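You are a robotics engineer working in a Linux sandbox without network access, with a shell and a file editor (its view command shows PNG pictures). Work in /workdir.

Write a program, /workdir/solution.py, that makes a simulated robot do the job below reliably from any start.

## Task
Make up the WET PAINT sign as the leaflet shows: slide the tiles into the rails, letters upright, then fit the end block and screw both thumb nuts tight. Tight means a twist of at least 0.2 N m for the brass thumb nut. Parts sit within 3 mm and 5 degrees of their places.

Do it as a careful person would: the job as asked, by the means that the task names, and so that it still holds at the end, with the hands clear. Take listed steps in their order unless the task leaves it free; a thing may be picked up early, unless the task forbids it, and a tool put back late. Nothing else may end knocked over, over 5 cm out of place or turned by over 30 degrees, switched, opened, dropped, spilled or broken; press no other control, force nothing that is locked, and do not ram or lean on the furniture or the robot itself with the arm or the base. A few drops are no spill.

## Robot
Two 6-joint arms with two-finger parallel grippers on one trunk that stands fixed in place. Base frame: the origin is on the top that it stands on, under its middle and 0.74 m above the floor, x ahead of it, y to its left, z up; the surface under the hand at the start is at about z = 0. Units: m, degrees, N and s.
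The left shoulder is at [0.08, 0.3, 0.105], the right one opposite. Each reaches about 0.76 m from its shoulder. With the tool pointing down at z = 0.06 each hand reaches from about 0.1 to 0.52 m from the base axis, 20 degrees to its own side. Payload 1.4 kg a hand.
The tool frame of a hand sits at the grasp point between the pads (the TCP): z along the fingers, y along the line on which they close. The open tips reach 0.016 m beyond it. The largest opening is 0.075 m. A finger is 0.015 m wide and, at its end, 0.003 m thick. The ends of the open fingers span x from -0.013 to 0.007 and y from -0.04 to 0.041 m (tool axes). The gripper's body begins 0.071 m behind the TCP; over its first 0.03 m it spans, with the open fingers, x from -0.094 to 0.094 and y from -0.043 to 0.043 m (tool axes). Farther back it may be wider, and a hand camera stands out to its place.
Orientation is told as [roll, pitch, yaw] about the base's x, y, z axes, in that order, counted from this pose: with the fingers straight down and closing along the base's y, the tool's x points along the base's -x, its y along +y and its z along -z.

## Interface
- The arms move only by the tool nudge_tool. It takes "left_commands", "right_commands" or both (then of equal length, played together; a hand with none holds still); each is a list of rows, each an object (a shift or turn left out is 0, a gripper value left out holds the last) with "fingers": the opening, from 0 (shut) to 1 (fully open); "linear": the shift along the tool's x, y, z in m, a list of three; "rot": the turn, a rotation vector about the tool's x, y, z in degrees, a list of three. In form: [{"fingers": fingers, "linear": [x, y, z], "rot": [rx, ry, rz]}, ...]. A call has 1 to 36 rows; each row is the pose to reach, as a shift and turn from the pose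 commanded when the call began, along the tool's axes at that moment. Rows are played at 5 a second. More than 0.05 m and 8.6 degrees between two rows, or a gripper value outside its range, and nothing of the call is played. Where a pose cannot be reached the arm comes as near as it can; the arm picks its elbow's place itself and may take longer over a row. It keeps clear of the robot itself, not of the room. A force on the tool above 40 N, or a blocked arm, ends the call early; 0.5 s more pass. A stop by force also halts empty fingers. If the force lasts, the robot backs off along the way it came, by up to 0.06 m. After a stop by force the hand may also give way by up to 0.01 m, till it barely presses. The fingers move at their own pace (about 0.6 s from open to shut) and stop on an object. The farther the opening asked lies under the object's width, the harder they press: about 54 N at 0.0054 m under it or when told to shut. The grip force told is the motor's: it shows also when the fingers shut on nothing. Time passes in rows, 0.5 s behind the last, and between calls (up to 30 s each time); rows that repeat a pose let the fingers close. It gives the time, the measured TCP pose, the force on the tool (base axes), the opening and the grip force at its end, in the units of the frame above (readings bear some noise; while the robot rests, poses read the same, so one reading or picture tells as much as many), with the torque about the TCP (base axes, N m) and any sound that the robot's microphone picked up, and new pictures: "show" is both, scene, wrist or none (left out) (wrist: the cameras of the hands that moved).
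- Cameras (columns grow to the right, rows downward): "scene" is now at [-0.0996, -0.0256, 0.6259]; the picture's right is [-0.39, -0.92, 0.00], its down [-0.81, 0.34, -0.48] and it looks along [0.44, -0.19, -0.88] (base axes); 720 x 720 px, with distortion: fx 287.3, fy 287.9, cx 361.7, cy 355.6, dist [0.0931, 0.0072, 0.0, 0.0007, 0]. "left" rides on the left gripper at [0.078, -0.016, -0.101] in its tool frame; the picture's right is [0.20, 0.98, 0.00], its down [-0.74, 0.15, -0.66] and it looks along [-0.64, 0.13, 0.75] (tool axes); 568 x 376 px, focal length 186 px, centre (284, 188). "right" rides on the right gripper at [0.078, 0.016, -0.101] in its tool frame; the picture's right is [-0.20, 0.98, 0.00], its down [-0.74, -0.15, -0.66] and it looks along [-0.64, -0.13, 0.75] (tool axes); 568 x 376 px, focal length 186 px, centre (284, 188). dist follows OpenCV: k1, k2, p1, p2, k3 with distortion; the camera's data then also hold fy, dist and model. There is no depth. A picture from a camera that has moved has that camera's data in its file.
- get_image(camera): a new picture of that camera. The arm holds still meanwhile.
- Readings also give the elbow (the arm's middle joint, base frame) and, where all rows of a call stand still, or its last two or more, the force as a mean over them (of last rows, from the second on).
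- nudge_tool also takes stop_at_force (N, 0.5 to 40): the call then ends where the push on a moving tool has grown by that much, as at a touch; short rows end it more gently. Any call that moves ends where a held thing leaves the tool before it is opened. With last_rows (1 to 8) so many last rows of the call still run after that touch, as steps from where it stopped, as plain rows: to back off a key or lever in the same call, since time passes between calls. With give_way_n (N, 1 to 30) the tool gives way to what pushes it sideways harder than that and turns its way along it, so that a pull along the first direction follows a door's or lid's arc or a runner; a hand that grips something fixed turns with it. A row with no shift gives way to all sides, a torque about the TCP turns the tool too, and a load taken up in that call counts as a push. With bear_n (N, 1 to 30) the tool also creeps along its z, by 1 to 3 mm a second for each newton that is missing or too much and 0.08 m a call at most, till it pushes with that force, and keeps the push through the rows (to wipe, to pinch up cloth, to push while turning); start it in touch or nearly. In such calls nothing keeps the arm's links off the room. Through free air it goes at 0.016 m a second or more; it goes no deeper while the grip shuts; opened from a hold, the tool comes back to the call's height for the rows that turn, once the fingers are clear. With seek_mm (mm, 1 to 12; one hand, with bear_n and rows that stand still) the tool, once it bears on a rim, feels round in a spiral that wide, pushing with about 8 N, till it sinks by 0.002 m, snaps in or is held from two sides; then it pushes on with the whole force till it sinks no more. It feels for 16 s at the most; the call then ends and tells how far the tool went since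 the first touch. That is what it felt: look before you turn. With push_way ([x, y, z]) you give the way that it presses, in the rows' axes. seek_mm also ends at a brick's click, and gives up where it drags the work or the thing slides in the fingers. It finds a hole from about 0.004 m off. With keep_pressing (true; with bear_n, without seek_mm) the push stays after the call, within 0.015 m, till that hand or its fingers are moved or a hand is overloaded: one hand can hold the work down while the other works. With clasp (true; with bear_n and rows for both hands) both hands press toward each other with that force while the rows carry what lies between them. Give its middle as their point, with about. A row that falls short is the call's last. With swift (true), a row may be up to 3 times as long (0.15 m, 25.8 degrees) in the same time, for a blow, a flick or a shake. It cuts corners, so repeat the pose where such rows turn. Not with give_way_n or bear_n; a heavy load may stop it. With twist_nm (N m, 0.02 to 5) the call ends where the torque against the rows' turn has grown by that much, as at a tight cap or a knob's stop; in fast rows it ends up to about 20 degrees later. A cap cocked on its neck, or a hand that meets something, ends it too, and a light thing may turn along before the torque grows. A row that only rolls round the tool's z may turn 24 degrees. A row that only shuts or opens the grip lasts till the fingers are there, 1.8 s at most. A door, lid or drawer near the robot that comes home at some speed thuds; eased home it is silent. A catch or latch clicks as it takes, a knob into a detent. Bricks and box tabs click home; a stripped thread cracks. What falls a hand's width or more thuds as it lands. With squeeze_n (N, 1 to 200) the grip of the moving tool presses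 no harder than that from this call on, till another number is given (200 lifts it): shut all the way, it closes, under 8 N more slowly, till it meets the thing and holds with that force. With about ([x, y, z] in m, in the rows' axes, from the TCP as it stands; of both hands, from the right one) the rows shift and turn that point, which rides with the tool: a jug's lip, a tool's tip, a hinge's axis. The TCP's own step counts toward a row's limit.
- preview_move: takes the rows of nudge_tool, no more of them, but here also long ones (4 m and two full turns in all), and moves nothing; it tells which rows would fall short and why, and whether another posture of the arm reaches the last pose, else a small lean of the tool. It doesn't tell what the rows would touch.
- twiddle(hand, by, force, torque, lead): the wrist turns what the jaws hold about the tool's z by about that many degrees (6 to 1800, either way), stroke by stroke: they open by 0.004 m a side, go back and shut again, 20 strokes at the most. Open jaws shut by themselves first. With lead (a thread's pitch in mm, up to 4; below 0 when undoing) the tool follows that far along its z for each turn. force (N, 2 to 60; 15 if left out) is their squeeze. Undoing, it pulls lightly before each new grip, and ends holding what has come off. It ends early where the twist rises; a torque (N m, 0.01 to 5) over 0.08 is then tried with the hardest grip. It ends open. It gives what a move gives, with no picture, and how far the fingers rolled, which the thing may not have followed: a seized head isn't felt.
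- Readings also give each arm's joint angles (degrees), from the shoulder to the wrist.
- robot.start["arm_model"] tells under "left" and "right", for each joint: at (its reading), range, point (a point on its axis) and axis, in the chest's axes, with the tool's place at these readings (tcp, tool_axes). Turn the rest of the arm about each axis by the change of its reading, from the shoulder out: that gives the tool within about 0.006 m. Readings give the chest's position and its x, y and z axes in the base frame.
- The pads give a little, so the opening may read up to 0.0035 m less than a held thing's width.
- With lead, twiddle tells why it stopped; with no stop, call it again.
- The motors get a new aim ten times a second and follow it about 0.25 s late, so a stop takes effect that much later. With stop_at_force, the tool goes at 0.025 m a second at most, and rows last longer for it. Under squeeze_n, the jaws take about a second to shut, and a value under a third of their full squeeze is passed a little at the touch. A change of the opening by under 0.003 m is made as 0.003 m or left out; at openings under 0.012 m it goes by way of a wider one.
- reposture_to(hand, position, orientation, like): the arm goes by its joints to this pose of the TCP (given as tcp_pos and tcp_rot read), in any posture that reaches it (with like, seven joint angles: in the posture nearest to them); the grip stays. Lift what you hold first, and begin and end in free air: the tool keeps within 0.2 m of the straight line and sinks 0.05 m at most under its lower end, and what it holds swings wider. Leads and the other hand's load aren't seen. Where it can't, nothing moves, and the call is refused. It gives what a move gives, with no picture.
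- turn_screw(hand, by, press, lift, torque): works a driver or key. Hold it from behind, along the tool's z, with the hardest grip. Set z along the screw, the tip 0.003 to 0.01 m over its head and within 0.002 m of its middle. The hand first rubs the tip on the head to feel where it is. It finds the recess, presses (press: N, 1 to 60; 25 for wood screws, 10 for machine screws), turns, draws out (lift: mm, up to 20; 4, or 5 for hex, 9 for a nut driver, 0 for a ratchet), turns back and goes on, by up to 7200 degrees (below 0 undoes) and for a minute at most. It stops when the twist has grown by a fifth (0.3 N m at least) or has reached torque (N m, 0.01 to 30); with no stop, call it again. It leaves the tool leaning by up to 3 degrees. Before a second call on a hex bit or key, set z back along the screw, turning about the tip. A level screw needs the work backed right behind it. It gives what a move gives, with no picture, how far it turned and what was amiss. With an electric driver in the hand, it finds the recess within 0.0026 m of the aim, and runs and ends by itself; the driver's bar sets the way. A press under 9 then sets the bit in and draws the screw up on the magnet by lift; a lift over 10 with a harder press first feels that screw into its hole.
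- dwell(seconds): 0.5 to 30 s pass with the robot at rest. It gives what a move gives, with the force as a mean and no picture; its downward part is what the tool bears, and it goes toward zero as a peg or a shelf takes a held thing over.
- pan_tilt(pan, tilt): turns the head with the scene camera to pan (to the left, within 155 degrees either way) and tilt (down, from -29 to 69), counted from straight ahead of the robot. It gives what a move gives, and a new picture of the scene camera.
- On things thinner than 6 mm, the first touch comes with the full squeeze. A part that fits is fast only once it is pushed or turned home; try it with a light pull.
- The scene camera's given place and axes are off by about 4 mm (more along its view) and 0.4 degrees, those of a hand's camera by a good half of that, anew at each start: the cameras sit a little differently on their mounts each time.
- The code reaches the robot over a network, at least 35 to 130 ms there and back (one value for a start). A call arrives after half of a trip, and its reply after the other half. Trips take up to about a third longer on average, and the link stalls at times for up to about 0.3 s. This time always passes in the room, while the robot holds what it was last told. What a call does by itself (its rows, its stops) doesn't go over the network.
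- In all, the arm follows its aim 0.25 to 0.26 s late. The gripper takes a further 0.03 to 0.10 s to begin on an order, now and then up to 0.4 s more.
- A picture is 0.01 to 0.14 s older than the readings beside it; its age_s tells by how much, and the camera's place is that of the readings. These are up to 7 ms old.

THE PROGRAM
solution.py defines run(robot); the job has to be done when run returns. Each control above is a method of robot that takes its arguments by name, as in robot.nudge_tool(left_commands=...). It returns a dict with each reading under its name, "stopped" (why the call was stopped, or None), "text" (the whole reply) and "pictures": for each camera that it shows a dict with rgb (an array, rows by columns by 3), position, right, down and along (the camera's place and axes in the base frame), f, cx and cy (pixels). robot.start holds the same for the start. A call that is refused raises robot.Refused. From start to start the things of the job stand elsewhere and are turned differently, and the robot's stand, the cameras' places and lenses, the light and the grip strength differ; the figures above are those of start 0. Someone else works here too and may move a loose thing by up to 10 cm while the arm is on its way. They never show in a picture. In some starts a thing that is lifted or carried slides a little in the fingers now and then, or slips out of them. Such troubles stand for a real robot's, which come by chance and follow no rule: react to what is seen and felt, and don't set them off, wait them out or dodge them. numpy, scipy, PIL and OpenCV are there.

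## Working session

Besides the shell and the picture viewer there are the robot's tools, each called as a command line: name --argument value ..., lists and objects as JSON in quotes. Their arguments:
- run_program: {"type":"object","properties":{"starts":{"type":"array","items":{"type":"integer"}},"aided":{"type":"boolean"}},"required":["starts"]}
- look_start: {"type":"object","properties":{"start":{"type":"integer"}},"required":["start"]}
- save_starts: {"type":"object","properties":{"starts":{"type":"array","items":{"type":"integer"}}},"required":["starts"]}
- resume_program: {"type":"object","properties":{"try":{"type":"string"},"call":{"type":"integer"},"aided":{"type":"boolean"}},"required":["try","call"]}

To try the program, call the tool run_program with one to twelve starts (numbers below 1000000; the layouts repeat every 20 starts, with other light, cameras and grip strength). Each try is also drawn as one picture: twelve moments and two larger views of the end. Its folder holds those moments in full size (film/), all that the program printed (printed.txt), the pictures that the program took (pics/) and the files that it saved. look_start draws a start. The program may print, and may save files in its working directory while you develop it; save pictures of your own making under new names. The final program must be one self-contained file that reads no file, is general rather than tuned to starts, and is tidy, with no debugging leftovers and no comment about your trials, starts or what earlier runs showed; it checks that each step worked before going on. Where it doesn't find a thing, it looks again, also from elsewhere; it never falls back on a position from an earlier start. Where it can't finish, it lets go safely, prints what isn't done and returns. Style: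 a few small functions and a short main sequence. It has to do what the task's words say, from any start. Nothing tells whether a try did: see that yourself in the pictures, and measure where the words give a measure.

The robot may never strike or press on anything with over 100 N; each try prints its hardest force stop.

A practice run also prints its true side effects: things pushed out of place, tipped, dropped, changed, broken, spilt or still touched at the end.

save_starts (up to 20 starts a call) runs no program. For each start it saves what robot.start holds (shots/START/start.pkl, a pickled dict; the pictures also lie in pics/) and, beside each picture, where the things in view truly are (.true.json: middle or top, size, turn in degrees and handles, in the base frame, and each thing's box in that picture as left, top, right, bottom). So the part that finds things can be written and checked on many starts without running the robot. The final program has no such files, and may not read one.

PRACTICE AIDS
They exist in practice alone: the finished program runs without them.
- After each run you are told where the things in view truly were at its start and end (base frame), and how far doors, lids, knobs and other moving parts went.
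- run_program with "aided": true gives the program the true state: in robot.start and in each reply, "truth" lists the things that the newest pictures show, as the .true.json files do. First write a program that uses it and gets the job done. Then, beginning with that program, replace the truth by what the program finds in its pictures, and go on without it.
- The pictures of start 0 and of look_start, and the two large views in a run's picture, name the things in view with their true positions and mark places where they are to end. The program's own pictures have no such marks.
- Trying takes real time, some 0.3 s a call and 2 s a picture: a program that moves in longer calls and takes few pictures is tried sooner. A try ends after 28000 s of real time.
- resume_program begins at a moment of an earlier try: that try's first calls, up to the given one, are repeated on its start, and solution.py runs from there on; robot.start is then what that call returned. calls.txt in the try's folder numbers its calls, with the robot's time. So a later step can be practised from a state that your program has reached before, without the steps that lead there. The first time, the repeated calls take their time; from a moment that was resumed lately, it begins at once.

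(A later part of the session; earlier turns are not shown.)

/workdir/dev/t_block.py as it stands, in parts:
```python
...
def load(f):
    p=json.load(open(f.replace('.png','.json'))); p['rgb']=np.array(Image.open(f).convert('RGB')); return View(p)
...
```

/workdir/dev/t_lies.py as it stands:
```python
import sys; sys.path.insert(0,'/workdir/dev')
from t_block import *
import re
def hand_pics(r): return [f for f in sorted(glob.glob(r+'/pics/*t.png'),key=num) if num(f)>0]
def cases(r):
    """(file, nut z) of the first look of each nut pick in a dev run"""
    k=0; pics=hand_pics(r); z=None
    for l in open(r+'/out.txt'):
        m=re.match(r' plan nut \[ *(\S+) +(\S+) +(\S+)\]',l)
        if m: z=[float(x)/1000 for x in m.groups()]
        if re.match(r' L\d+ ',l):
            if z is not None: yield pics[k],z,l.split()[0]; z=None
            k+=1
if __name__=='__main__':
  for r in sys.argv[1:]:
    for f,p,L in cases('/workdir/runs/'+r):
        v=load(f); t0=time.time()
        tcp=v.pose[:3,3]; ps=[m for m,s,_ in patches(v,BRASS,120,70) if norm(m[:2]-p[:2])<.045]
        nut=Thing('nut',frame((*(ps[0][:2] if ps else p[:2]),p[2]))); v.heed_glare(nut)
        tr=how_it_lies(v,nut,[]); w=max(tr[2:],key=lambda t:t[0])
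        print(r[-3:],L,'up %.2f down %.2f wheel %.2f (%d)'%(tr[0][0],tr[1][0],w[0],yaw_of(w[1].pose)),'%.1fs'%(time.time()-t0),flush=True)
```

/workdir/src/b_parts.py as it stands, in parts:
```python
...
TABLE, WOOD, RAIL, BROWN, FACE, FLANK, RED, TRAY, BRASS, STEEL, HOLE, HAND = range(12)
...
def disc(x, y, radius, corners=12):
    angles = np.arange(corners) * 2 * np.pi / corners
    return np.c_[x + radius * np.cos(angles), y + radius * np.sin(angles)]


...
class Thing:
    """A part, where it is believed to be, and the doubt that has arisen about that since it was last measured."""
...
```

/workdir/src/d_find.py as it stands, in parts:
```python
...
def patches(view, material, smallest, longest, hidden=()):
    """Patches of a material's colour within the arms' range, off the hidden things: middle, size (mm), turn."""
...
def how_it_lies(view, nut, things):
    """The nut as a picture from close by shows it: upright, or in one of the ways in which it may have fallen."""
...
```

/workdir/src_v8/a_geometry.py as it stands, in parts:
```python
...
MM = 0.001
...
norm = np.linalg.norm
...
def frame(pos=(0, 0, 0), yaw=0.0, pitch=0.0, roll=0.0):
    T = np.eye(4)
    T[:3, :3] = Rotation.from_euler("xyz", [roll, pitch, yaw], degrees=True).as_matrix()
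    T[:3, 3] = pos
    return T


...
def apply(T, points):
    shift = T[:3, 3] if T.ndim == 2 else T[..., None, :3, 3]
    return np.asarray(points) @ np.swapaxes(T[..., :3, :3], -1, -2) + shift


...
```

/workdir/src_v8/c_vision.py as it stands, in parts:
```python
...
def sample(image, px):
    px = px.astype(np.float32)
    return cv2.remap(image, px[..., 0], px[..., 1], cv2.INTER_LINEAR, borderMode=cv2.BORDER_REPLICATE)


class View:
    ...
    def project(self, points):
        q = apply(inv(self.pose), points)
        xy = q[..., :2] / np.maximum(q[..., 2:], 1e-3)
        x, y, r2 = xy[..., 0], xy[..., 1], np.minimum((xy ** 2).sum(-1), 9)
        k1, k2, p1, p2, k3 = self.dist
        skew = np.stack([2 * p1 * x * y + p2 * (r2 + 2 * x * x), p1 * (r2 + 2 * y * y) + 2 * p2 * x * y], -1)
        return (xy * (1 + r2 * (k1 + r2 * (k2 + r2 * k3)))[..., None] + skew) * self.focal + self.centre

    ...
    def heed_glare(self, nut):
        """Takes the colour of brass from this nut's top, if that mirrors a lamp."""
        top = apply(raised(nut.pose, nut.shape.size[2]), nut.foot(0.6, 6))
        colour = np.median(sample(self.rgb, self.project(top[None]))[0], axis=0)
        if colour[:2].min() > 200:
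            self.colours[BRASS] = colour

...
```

View /workdir/tmp/v.png

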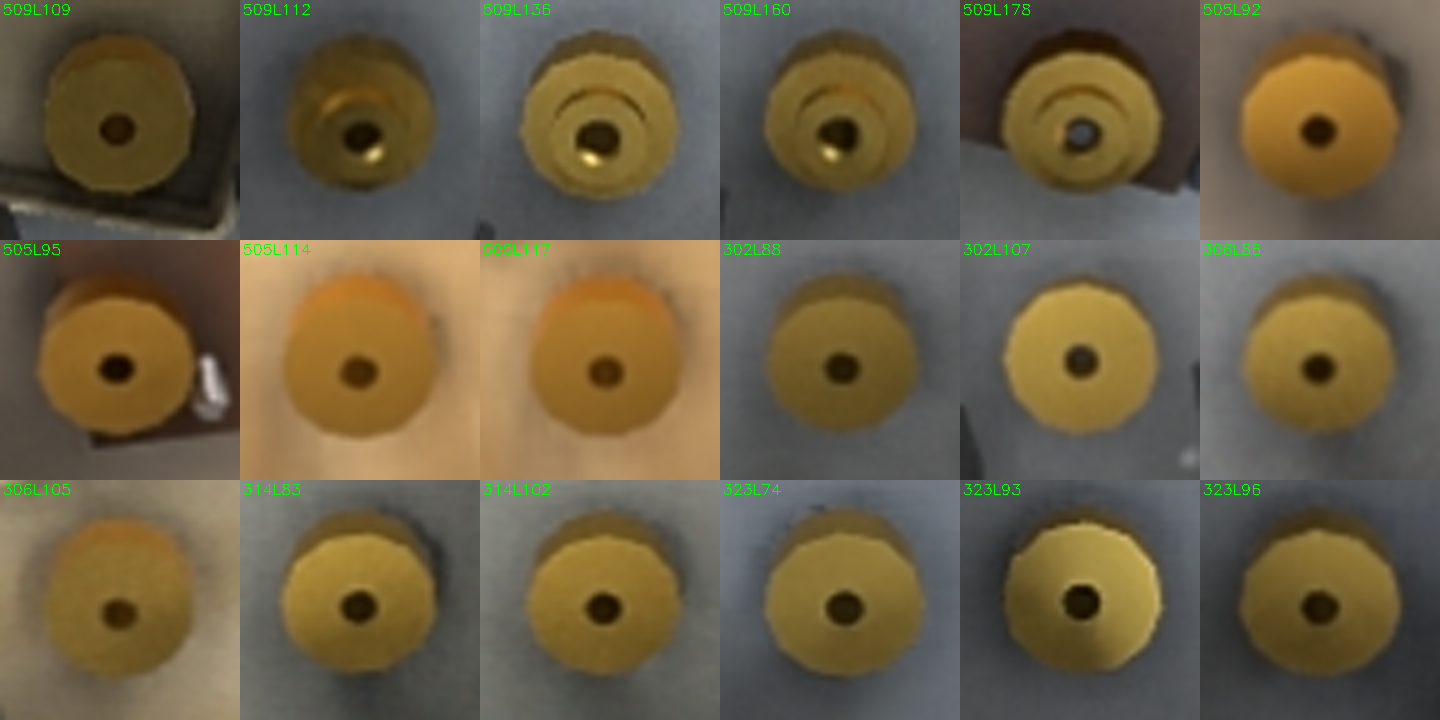

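```bash
cd /workdir && cat > dev/t_rough.py <<'E'
import sys; sys.path.insert(0,'/workdir/dev')
from t_lies import *
out=[]
for r in sorted(glob.glob('/workdir/runs/0[34]*_start*')):
  try: cs=list(cases(r))
  except Exception: continue
  for f,p,L in cs:
        v=load(f); ps=[m for m,s,_ in patches(v,BRASS,120,70) if norm(m[:2]-p[:2])<.045]
        nut=Thing('nut',frame((*(ps[0][:2] if ps else p[:2]),p[2]))); v.heed_glare(nut)
        tr=how_it_lies(v,nut,[]); w=max(t[0] for t in tr[2:]); g=tr[0][1]
        res=[]
        for r0,r1 in ((4,10),(5,9)):
            rings=np.array([np.c_[disc(0,0,x,24),np.full(24,13.8)] for x in np.arange(r0,r1+.1,1)])*MM
            b=sample(v.feat,v.project(apply(g.pose,rings)))[...,0]
            res+=[np.percentile(abs(np.diff(b,2,axis=0)).max(0),70),np.percentile(np.ptp(b,axis=0),70)]
        out.append((r[-12:],L,tr[0][0],w,*res))
pickle.dump(out,open('/workdir/tmp/rough.pkl','wb'))
print(len(out))
for o in sorted(out,key=lambda o:-o[4])[:34]: print(o[0],o[1],'up %.2f wheel %.2f | %.3f %.3f | %.3f %.3f'%o[2:])
print('wheel margin'); 
for o in sorted(out,key=lambda o:o[2]-o[3])[:22]: print(o[0],o[1],'up %.2f wheel %.2f | %.3f %.3f | %.3f %.3f'%o[2:])
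print(np.percentile([o[4:] for o in out],50,axis=0))
E
timeout 550 python3 dev/t_rough.py
```

```text
198
046_start516 L151 up 0.21 wheel 0.67 | 0.189 0.428 | 0.189 0.373
046_start502 L107 up 0.31 wheel 0.21 | 0.182 0.227 | 0.032 0.025
046_start516 L157 up 0.29 wheel 0.68 | 0.171 0.287 | 0.121 0.263
046_start516 L149 up 0.21 wheel 0.75 | 0.170 0.433 | 0.137 0.284
046_start509 L136 up 0.71 wheel 0.55 | 0.165 0.240 | 0.098 0.135
036_start156 L106 up 0.51 wheel 0.43 | 0.150 0.195 | 0.015 0.040
044_start323 L93 up 0.48 wheel 0.49 | 0.146 0.204 | 0.016 0.065
039_start153 L127 up 0.29 wheel 0.41 | 0.137 0.164 | 0.037 0.029
046_start509 L178 up 0.57 wheel 0.46 | 0.119 0.170 | 0.116 0.139
046_start509 L112 up 0.57 wheel 0.39 | 0.118 0.156 | 0.061 0.057
046_start509 L160 up 0.71 wheel 0.49 | 0.115 0.211 | 0.109 0.139
031_start109 L99 up 0.46 wheel 0.43 | 0.114 0.110 | 0.013 0.024
044_start323 L96 up 0.46 wheel 0.39 | 0.107 0.171 | 0.017 0.038
039_start153 L119 up 0.32 wheel 0.43 | 0.105 0.146 | 0.026 0.033
039_start153 L132 up 0.31 wheel 0.47 | 0.098 0.123 | 0.062 0.067
039_start183 L99 up 0.50 wheel 0.42 | 0.088 0.118 | 0.014 0.022
044_start323 L74 up 0.49 wheel 0.43 | 0.086 0.076 | 0.008 0.019
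037_start169 L106 up 0.75 wheel 0.46 | 0.086 0.095 | 0.018 0.023
038_start142 L8 up 0.68 wheel 0.60 | 0.085 0.128 | 0.065 0.104
039_start153 L116 up 0.21 wheel 0.32 | 0.084 0.149 | 0.063 0.108
039_start153 L129 up 0.32 wheel 0.27 | 0.075 0.159 | 0.059 0.062
046_start516 L174 up 0.24 wheel 0.68 | 0.074 0.231 | 0.041 0.170
037_start142 L137 up 0.68 wheel 0.57 | 0.074 0.115 | 0.042 0.067
046_start502 L109 up 0.53 wheel 0.46 | 0.070 0.098 | 0.013 0.015
044_start343 L96 up 0.79 wheel 0.44 | 0.069 0.061 | 0.013 0.025
037_start142 L134 up 0.69 wheel 0.61 | 0.069 0.134 | 0.045 0.075
046_start516 L119 up 0.18 wheel 0.72 | 0.069 0.129 | 0.044 0.069
039_start153 L113 up 0.37 wheel 0.29 | 0.068 0.133 | 0.045 0.047
037_start141 L102 up 0.57 wheel 0.44 | 0.068 0.082 | 0.011 0.023
042_start307 L85 up 0.93 wheel 0.76 | 0.066 0.062 | 0.009 0.018
041_start310 L149 up 0.83 wheel 0.50 | 0.066 0.055 | 0.011 0.019
039_start183 L76 up 0.68 wheel 0.50 | 0.066 0.051 | 0.011 0.019
036_start163 L98 up 0.56 wheel 0.43 | 0.065 0.098 | 0.007 0.045
037_start142 L140 up 0.92 wheel 0.54 | 0.065 0.109 | 0.043 0.062
wheel margin
046_start516 L119 up 0.18 wheel 0.72 | 0.069 0.129 | 0.044 0.069
046_start516 L149 up 0.21 wheel 0.75 | 0.170 0.433 | 0.137 0.284
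046_start516 L176 up 0.29 wheel 0.81 | 0.032 0.092 | 0.026 0.062
046_start502 L96 up 0.18 wheel 0.68 | 0.024 0.127 | 0.014 0.092
046_start516 L151 up 0.21 wheel 0.67 | 0.189 0.428 | 0.189 0.373
046_start516 L174 up 0.24 wheel 0.68 | 0.074 0.231 | 0.041 0.170
046_start516 L172 up 0.18 wheel 0.58 | 0.040 0.132 | 0.040 0.119
046_start516 L157 up 0.29 wheel 0.68 | 0.171 0.287 | 0.121 0.263
046_start502 L94 up 0.14 wheel 0.41 | 0.029 0.087 | 0.012 0.048
046_start516 L163 up 0.32 wheel 0.54 | 0.031 0.076 | 0.031 0.052
039_start153 L132 up 0.31 wheel 0.47 | 0.098 0.123 | 0.062 0.067
046_start502 L98 up 0.25 wheel 0.40 | 0.020 0.060 | 0.020 0.042
041_start309 L106 up 0.25 wheel 0.39 | 0.019 0.026 | 0.012 0.020
039_start153 L127 up 0.29 wheel 0.41 | 0.137 0.164 | 0.037 0.029
039_start153 L116 up 0.21 wheel 0.32 | 0.084 0.149 | 0.063 0.108
039_start153 L119 up 0.32 wheel 0.43 | 0.105 0.146 | 0.026 0.033
037_start169 L103 up 0.43 wheel 0.48 | 0.050 0.069 | 0.014 0.027
044_start323 L93 up 0.48 wheel 0.49 | 0.146 0.204 | 0.016 0.065
034_start129 L118 up 0.46 wheel 0.46 | 0.059 0.143 | 0.023 0.046
040_start153 L29 up 0.00 wheel 0.00 | 0.000 0.000 | 0.000 0.000
042_start307 L83 up 0.00 wheel 0.00 | 0.006 0.018 | 0.006 0.012
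042_start321 L101 up 0.00 wheel 0.00 | 0.004 0.036 | 0.003 0.022
[0.03317218 0.04678375 0.01023588 0.02366232]
```

```bash
cd /workdir && cat > dev/t_rough2.py <<'E'
import sys; sys.path.insert(0,'/workdir/dev')
from t_lies import *
out=[o for o in pickle.load(open('/workdir/tmp/rough.pkl','rb')) if o[3]<o[2]+.2]
out.sort(key=lambda o:-o[6]); ims=[]
for o in out[:32]:
    f,p,L=[c for c in cases('/workdir/runs/'+o[0]) if c[2]==o[1]][0]
    v=load(f); ps=[m for m,s,_ in patches(v,BRASS,120,70) if norm(m[:2]-p[:2])<.045]
    c=v.project(np.r_[ps[0][:2] if ps else p[:2],.013]); im=cv2.getRectSubPix(v.rgb.astype(np.uint8),(56,56),tuple(map(float,c)))
    im=cv2.resize(im,(175,175),interpolation=cv2.INTER_CUBIC); cv2.putText(im,'%s %.3f s%.2f'%(o[0][-3:],o[6],o[2]),(2,14),0,.5,(0,255,0),1); ims.append(im)
Image.fromarray(np.vstack([np.hstack(ims[k:k+8]) for k in range(0,len(ims),8)])).save('/workdir/tmp/v.png')
E
python3 dev/t_rough2.py
```

```text
(no output)
```

View /workdir/tmp/v.png

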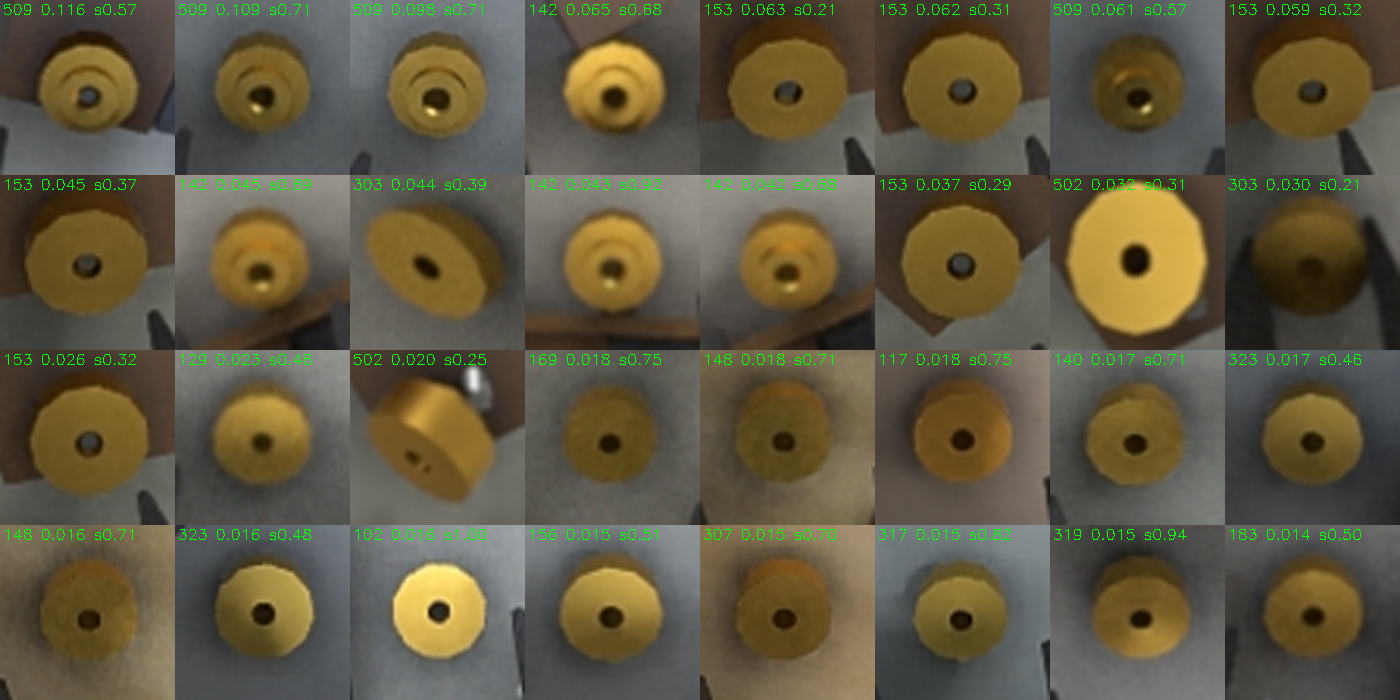

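```bash
cd /workdir && cat mk.sh && wc -l src/*.py && cat src/a_geometry.py src/b_parts.py
```

```text
#!/bin/bash
cd /workdir; ./build.sh a_geometry.py b_parts.py c_vision.py d_find.py e_arm.py f_plan.py g_steps.py "$@"; python3 -m py_compile solution.py && wc -l solution.py
   89 src/a_geometry.py
  182 src/b_parts.py
  153 src/c_vision.py
  189 src/d_find.py
  395 src/e_arm.py
  100 src/f_plan.py
  446 src/g_steps.py
   18 src/x_data.py
  100 src/x_exp.py
    9 src/x_fric.py
    8 src/x_nut.py
   24 src/x_prev.py
    7 src/y_quiet.py
  112 src/z_debug.py
   18 src/z_drop.py
   41 src/z_exp.py
   17 src/z_t.py
 1908 total
"""Makes up the WET PAINT sign: tiles into the rails, the end block onto its studs, the thumb nuts tight.

All poses are 4 x 4 matrices in the base frame. The parts are found with the scene camera and then
measured with the hand cameras, by laying their outlines on the edges of the picture. The same
measurements tell how far each hand truly is from where its motors say.
"""
import contextlib
import itertools
import re

import cv2
import numpy as np
from scipy.linalg import block_diag
from scipy.optimize import linear_sum_assignment
from scipy.spatial import ConvexHull
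from scipy.spatial.transform import Rotation

MM = 0.001
inv = np.linalg.inv
norm = np.linalg.norm


class Trouble(Exception):
    """A step that did not work."""


# ---------------------------------------------------------------- poses

def frame(pos=(0, 0, 0), yaw=0.0, pitch=0.0, roll=0.0):
    T = np.eye(4)
    T[:3, :3] = Rotation.from_euler("xyz", [roll, pitch, yaw], degrees=True).as_matrix()
    T[:3, 3] = pos
    return T


def rotation(axes):
    return Rotation.from_matrix(np.transpose(axes)).as_matrix()


def apply(T, points):
    shift = T[:3, 3] if T.ndim == 2 else T[..., None, :3, 3]
    return np.asarray(points) @ np.swapaxes(T[..., :3, :3], -1, -2) + shift


def yaw_of(T):
    return np.degrees(np.arctan2(T[1, 0], T[0, 0]))


def tilt_of(T):
    return np.degrees(np.arccos(min(1.0, T[2, 2])))


def wrap(degrees, period=360):
    return (degrees + period / 2) % period - period / 2


def nudged(T, twist):
    """T shifted by twist[:3] and turned about its own origin by twist[3:], along the base axes."""
    out = T.copy()
    out[:3, :3] = Rotation.from_rotvec(twist[3:]).as_matrix() @ T[:3, :3]
    out[:3, 3] += twist[:3]
    return out


def twist_between(A, B):
    return np.r_[B[:3, 3] - A[:3, 3], Rotation.from_matrix(B[:3, :3] @ A[:3, :3].T).as_rotvec()]


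def raised(T, height):
    return frame((0, 0, height)) @ T


def spread(shift, height, tilt, yaw):
    """Standard deviations of a twist, from millimetres and degrees."""
    return np.r_[np.array([shift, shift, height]) * MM, np.radians([tilt, tilt, yaw])]


def level(shift, yaw):
    """The same for a thing that is known to lie flat."""
    return spread(shift, 0.1, 0.05, yaw)


def independent(*spreads):
    return np.diag(np.concatenate(spreads) ** 2)


EXACT = np.full(6, 1e-6)


# ---------------------------------------------------------------- the parts (outlines in mm)

TABLE, WOOD, RAIL, BROWN, FACE, FLANK, RED, TRAY, BRASS, STEEL, HOLE, HAND = range(12)
COLOURS = np.array([(165, 165, 160), (195, 145, 85), (50, 52, 56), (80, 50, 35), (235, 235, 232), (165, 165, 160),
                    (185, 35, 40), (220, 190, 125), (200, 150, 40), (170, 170, 175), (30, 22, 16), (45, 45, 45)], float)
DECK, RAIL_TOP, STUD_TOP, BLOCK_HEIGHT = 13.6, 20.8, 38.0, 12.0
STOP_X, RAIL_END, STUD_X, STUD_Y, ROW_Y, TILE_WIDTH = -111.6, 111.5, 137.3, 74.25, 36.1, 44.1
ROWS = (("*WET*", ROW_Y), ("PAINT", -ROW_Y))
STOCK = list(ROWS[0][0] + ROWS[1][0]) + ["block", "nut", "nut", "back"]
# Sections through a finger in the tool's frame: z, the two ends of x, the thickness.
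FINGER_CUTS = ((-35, -39.6, 9.4, 12.7), (-20.8, -32.3, 9.4, 7.6), (-2.8, -20.4, 7.1, 4.9),
               (9.2, -11.2, 7.7, 2.5), (16.7, -3.4, 7.7, 0.3))
SYMMETRY = {"back": 180, "*": 180, "I": 180, "N": 180, "block": 180, "nut": 1}


def box(x0, x1, y0, y1):
    return [(x0, y0), (x1, y0), (x1, y1), (x0, y1)]


def disc(x, y, radius, corners=12):
    angles = np.arange(corners) * 2 * np.pi / corners
    return np.c_[x + radius * np.cos(angles), y + radius * np.sin(angles)]


def stroke(bottom_left, bottom_right, top_left, top_right):
    return [(bottom_left, -18.3), (bottom_right, -18.3), (top_right, 18.3), (top_left, 18.3)]


def stem(left, right):
    return stroke(left, right, left, right)


def with_mirror(*outlines):
    return list(outlines) + [[(-x, y) for x, y in outline] for outline in outlines]


GLYPHS = {
    "*": [[(0, 13.5), (-10.6, 0), (0, -13.5), (10.6, 0)]],
    "W": with_mirror(stroke(7.2, 11.5, 13.4, 18.7), stroke(5.2, 10, -1.2, 2.8)),
    "E": [stem(-15, -7.5), box(-15, 13.8, 12.8, 18.3), box(-15, 12.2, -2.8, 2.8), box(-15, 14.9, -18.3, -12.8)],
    "T": [stem(-3.6, 3.6), box(-15.3, 15.3, 12.8, 18.3)],
    "P": [stem(-15.1, -7.8), [(-8, 18.3), (5, 18.3), (10.5, 16.2), (14, 12.5), (4, 12.8), (-8, 12.8)],
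          [(4, 12.8), (14, 12.5), (15.2, 6.5), (7.9, 8.5)], [(7.9, 4.5), (7.9, 8.5), (15.2, 6.5), (13.6, 0), (4, 0.5)],
          [(-8, -5.3), (4, -5.3), (10, -3.5), (13.6, 0), (4, 0.5), (-8, 0.5)]],
    "A": with_mirror(stroke(9.2, 15.2, -1.2, 3.6)) + [box(-8, 8, -8.5, -3.4)],
    "I": [stem(-3.6, 3.6)],
    "N": with_mirror(stem(8.9, 15.4)) + [stroke(7.5, 15.4, -15.4, -7.5)],
}


def hull_planes(points):
    planes = ConvexHull(points).equations
    return planes[np.unique(planes.round(5), axis=0, return_index=True)[1]]


class Shape:
    """Convex prisms (outline, bottom, top, material of the top, of the sides) and points along their edges.

    A prism that tapers has two outlines. lying is the pose of the prisms, if they do not stand as given.
    """

    def __init__(self, prisms, step=3.0, lying=np.eye(4)):
        self.prisms, self.solids, points, tangents = prisms, [], [], []
        for outline, z0, z1, top, side in prisms:
            rings = np.broadcast_to(outline, (2, *np.shape(outline)[-2:]))
            low, high = (apply(lying, np.c_[ring, np.full(len(ring), z)] * MM) for ring, z in zip(rings, (z0, z1)))
            self.solids.append((hull_planes(np.vstack([low, high])), top, side))
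            edges = list(zip(high, np.roll(high, 1, 0)))
            edges += list(zip(low, np.roll(low, 1, 0))) if z1 - z0 > 0.5 else []
            edges += list(zip(low, high)) if z1 - z0 > 3 else []
            for a, b in edges:
                count = max(1, int(norm(b - a) / MM / step))
                points += [a + (b - a) * (k + 0.5) / count for k in range(count)]
                tangents += [(b - a) / norm(b - a)] * count
        self.points, self.tangents = np.array(points), np.array(tangents)
        self.size = np.r_[2 * abs(self.points[:, :2]).max(0), self.points[:, 2].max()]


def board_shape():
    prisms = [(box(-161, 161, -88.2, 88.2), 0, DECK, WOOD, WOOD),
              (box(-161, STOP_X, -88.2, 88.2), DECK, 24.8, BROWN, BROWN)]
    x0, x1, x2, lead = STOP_X, RAIL_END - 9.2, RAIL_END, 3.2
    for mid, out, z0, z1 in ((6.4, 65.5, DECK, 18.1), (10.5, 61.8, 18.1, RAIL_TOP)):
        rails = [[(x0, -mid), (x1, -mid), (x2, lead - mid), (x2, mid - lead), (x1, mid), (x0, mid)]]
        outer = np.array([(x0, out), (x1, out), (x2, out + lead), (x2, 88.3), (x0, 88.3)])
        rails += [outer * (1, -1), outer]
        prisms += [(rail, z0, z1, RAIL, RAIL) for rail in rails]
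    return Shape(prisms + [(disc(STUD_X, s * STUD_Y, 2.8), DECK, STUD_TOP, STEEL, STEEL) for s in (-1, 1)], 4)


def tile_shape(glyph):
    return Shape([(box(-22.1, 22.1, -29.1, 29.1), 0, 3.4, FLANK, FLANK),
                  (box(-22.1, 22.1, -24.1, 24.1), 3.4, 10.6, FACE, FLANK)]
                 + [(outline, 10.6, 12.9, RED, RED) for outline in glyph], 2.5)


def fingers_shape():
    """The fully open fingers in the tool's frame."""
    prisms, levels = [], [cut[0] for cut in FINGER_CUTS]
    for side in (-1, 1):
        rings = [box(x0, x1, side * 37.5, side * (37.5 + thick)) for _, x0, x1, thick in FINGER_CUTS]
        prisms += [(rings[k:k + 2], *levels[k:k + 2], RAIL, RAIL) for k in range(len(levels) - 1)]
    shape = Shape(prisms, 1.5)
    lengthwise = abs(shape.tangents[:, 2]) > 0.3
    shape.points, shape.tangents = shape.points[lengthwise], shape.tangents[lengthwise]
    return shape


SHAPES = {letter: tile_shape(glyph) for letter, glyph in GLYPHS.items()}
SHAPES["board"], SHAPES["fingers"], SHAPES["blank"] = board_shape(), fingers_shape(), tile_shape([])
SHAPES["block"] = Shape([(box(-24.2, 24.2, -88, 88), 0, BLOCK_HEIGHT, BROWN, BROWN)]
                        + [(disc(0, s * STUD_Y, 3.5), BLOCK_HEIGHT, BLOCK_HEIGHT + 0.05, HOLE, HOLE) for s in (-1, 1)])
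SHAPES["back"] = Shape([(box(-22.1, 22.1, -24.1, 24.1), 2.3, 9.5, FLANK, FLANK),
                        (box(-22.1, 22.1, -29.1, 29.1), 9.5, 12.9, FACE, FLANK)], 2.5)
SHAPES["shadow"] = Shape([(box(-2.1, 2.1, -88, 88), 0, 0.05, HOLE, HOLE)])
SHAPES["nut"] = Shape([(disc(0, 0, 6.5), 0, 3.8, BRASS, BRASS), (disc(0, 0, 13.15, 32), 3.8, 13.8, BRASS, BRASS),
                       (disc(0, 0, 2.9), 13.8, 13.85, HOLE, HOLE)])
SHAPES["upturned nut"] = Shape([(disc(0, 0, 13.15, 32), 0, 10, BRASS, BRASS), (disc(0, 0, 6.5), 10, 13.8, BRASS, BRASS),
                                (disc(0, 0, 2.9), 13.8, 13.85, HOLE, HOLE)])
SHAPES["standing nut"] = Shape(SHAPES["nut"].prisms + [(disc(0, 0, 2.9), -0.05, 0, HOLE, HOLE)],
                               lying=frame((0, 8.8 * MM, 13.15 * MM), roll=90))
RIM_HEIGHT = {"nut": 8.8, "upturned nut": 5, "standing nut": 13.15}
SHAPES["tray"] = Shape([(box(-115, 115, -140, 140), 0, 4, TRAY, TRAY)]
                       + [(box(s * 111, s * 115, -140, 140), 4, 13, TRAY, TRAY) for s in (-1, 1)]
                       + [(box(-115, 115, s * 136, s * 140), 4, 13, TRAY, TRAY) for s in (-1, 1)], 12)


class Thing:
    """A part, where it is believed to be, and the doubt that has arisen about that since it was last measured."""

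    def __init__(self, kind, pose=np.eye(4)):
        self.kind, self.shape, self.pose = kind, SHAPES[kind], pose
        self.doubt = level(5, 3)

    def correct(self, twist):
        self.pose = nudged(self.pose, twist)

    def foot(self, share, count):
        """A grid of points over this share of its underside, in its own frame."""
        steps = np.linspace(-0.5, 0.5, count)
        return np.array(list(itertools.product(steps, steps, [0]))) * self.shape.size * share


def apart(one, other):
    return norm(one.pose[:2, 3] - other.pose[:2, 3])


def joined(base, parts):
    """The shape of a thing with the parts that lie on it."""
    prisms = list(base.shape.prisms)
    for part in parts:
        T = inv(base.pose) @ part.pose
        x, y, z = T[:3, 3] / MM
        prisms += [(outline @ T[:2, :2].T + (x, y), z0 + z, z1 + z, top, side)
                   for outline, z0, z1, top, side in part.shape.prisms]
    return Shape(prisms, 4)


def cast(origin, targets, bodies):
    """Material met by the ray to each target, and at which share of the way; bodies are (pose, solids)."""
    depth, stuff = np.full(len(targets), np.inf), np.full(len(targets), TABLE)
    for T, solids in bodies:
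        start, rays = apply(inv(T), origin), (targets - origin) @ T[:3, :3]
        for planes, top, side in solids:
            slope = rays @ planes[:, :3].T
            t = -(planes[:, :3] @ start + planes[:, 3]) / np.where(slope == 0, 1e-12, slope)
            enter = np.where(slope < 0, t, -np.inf)
            near = enter.max(1)
            hit = (near < np.where(slope >= 0, t, np.inf).min(1)) & (near > 0) & (near < depth)
            depth[hit] = near[hit]
            stuff[hit] = np.where(planes[enter[hit].argmax(1), 2] > 0.9, top, side)
    return stuff, depth


def clearance(points, things):
    """How far each point is at least from the things; below zero inside one."""
    gap = np.full(points.shape[:-1], np.inf)
    for thing in things:
        own = apply(inv(thing.pose), points)
        for planes, _, _ in thing.shape.solids:
            gap = np.minimum(gap, (own @ planes[:, :3].T + planes[:, 3]).max(-1))
    return gap
```

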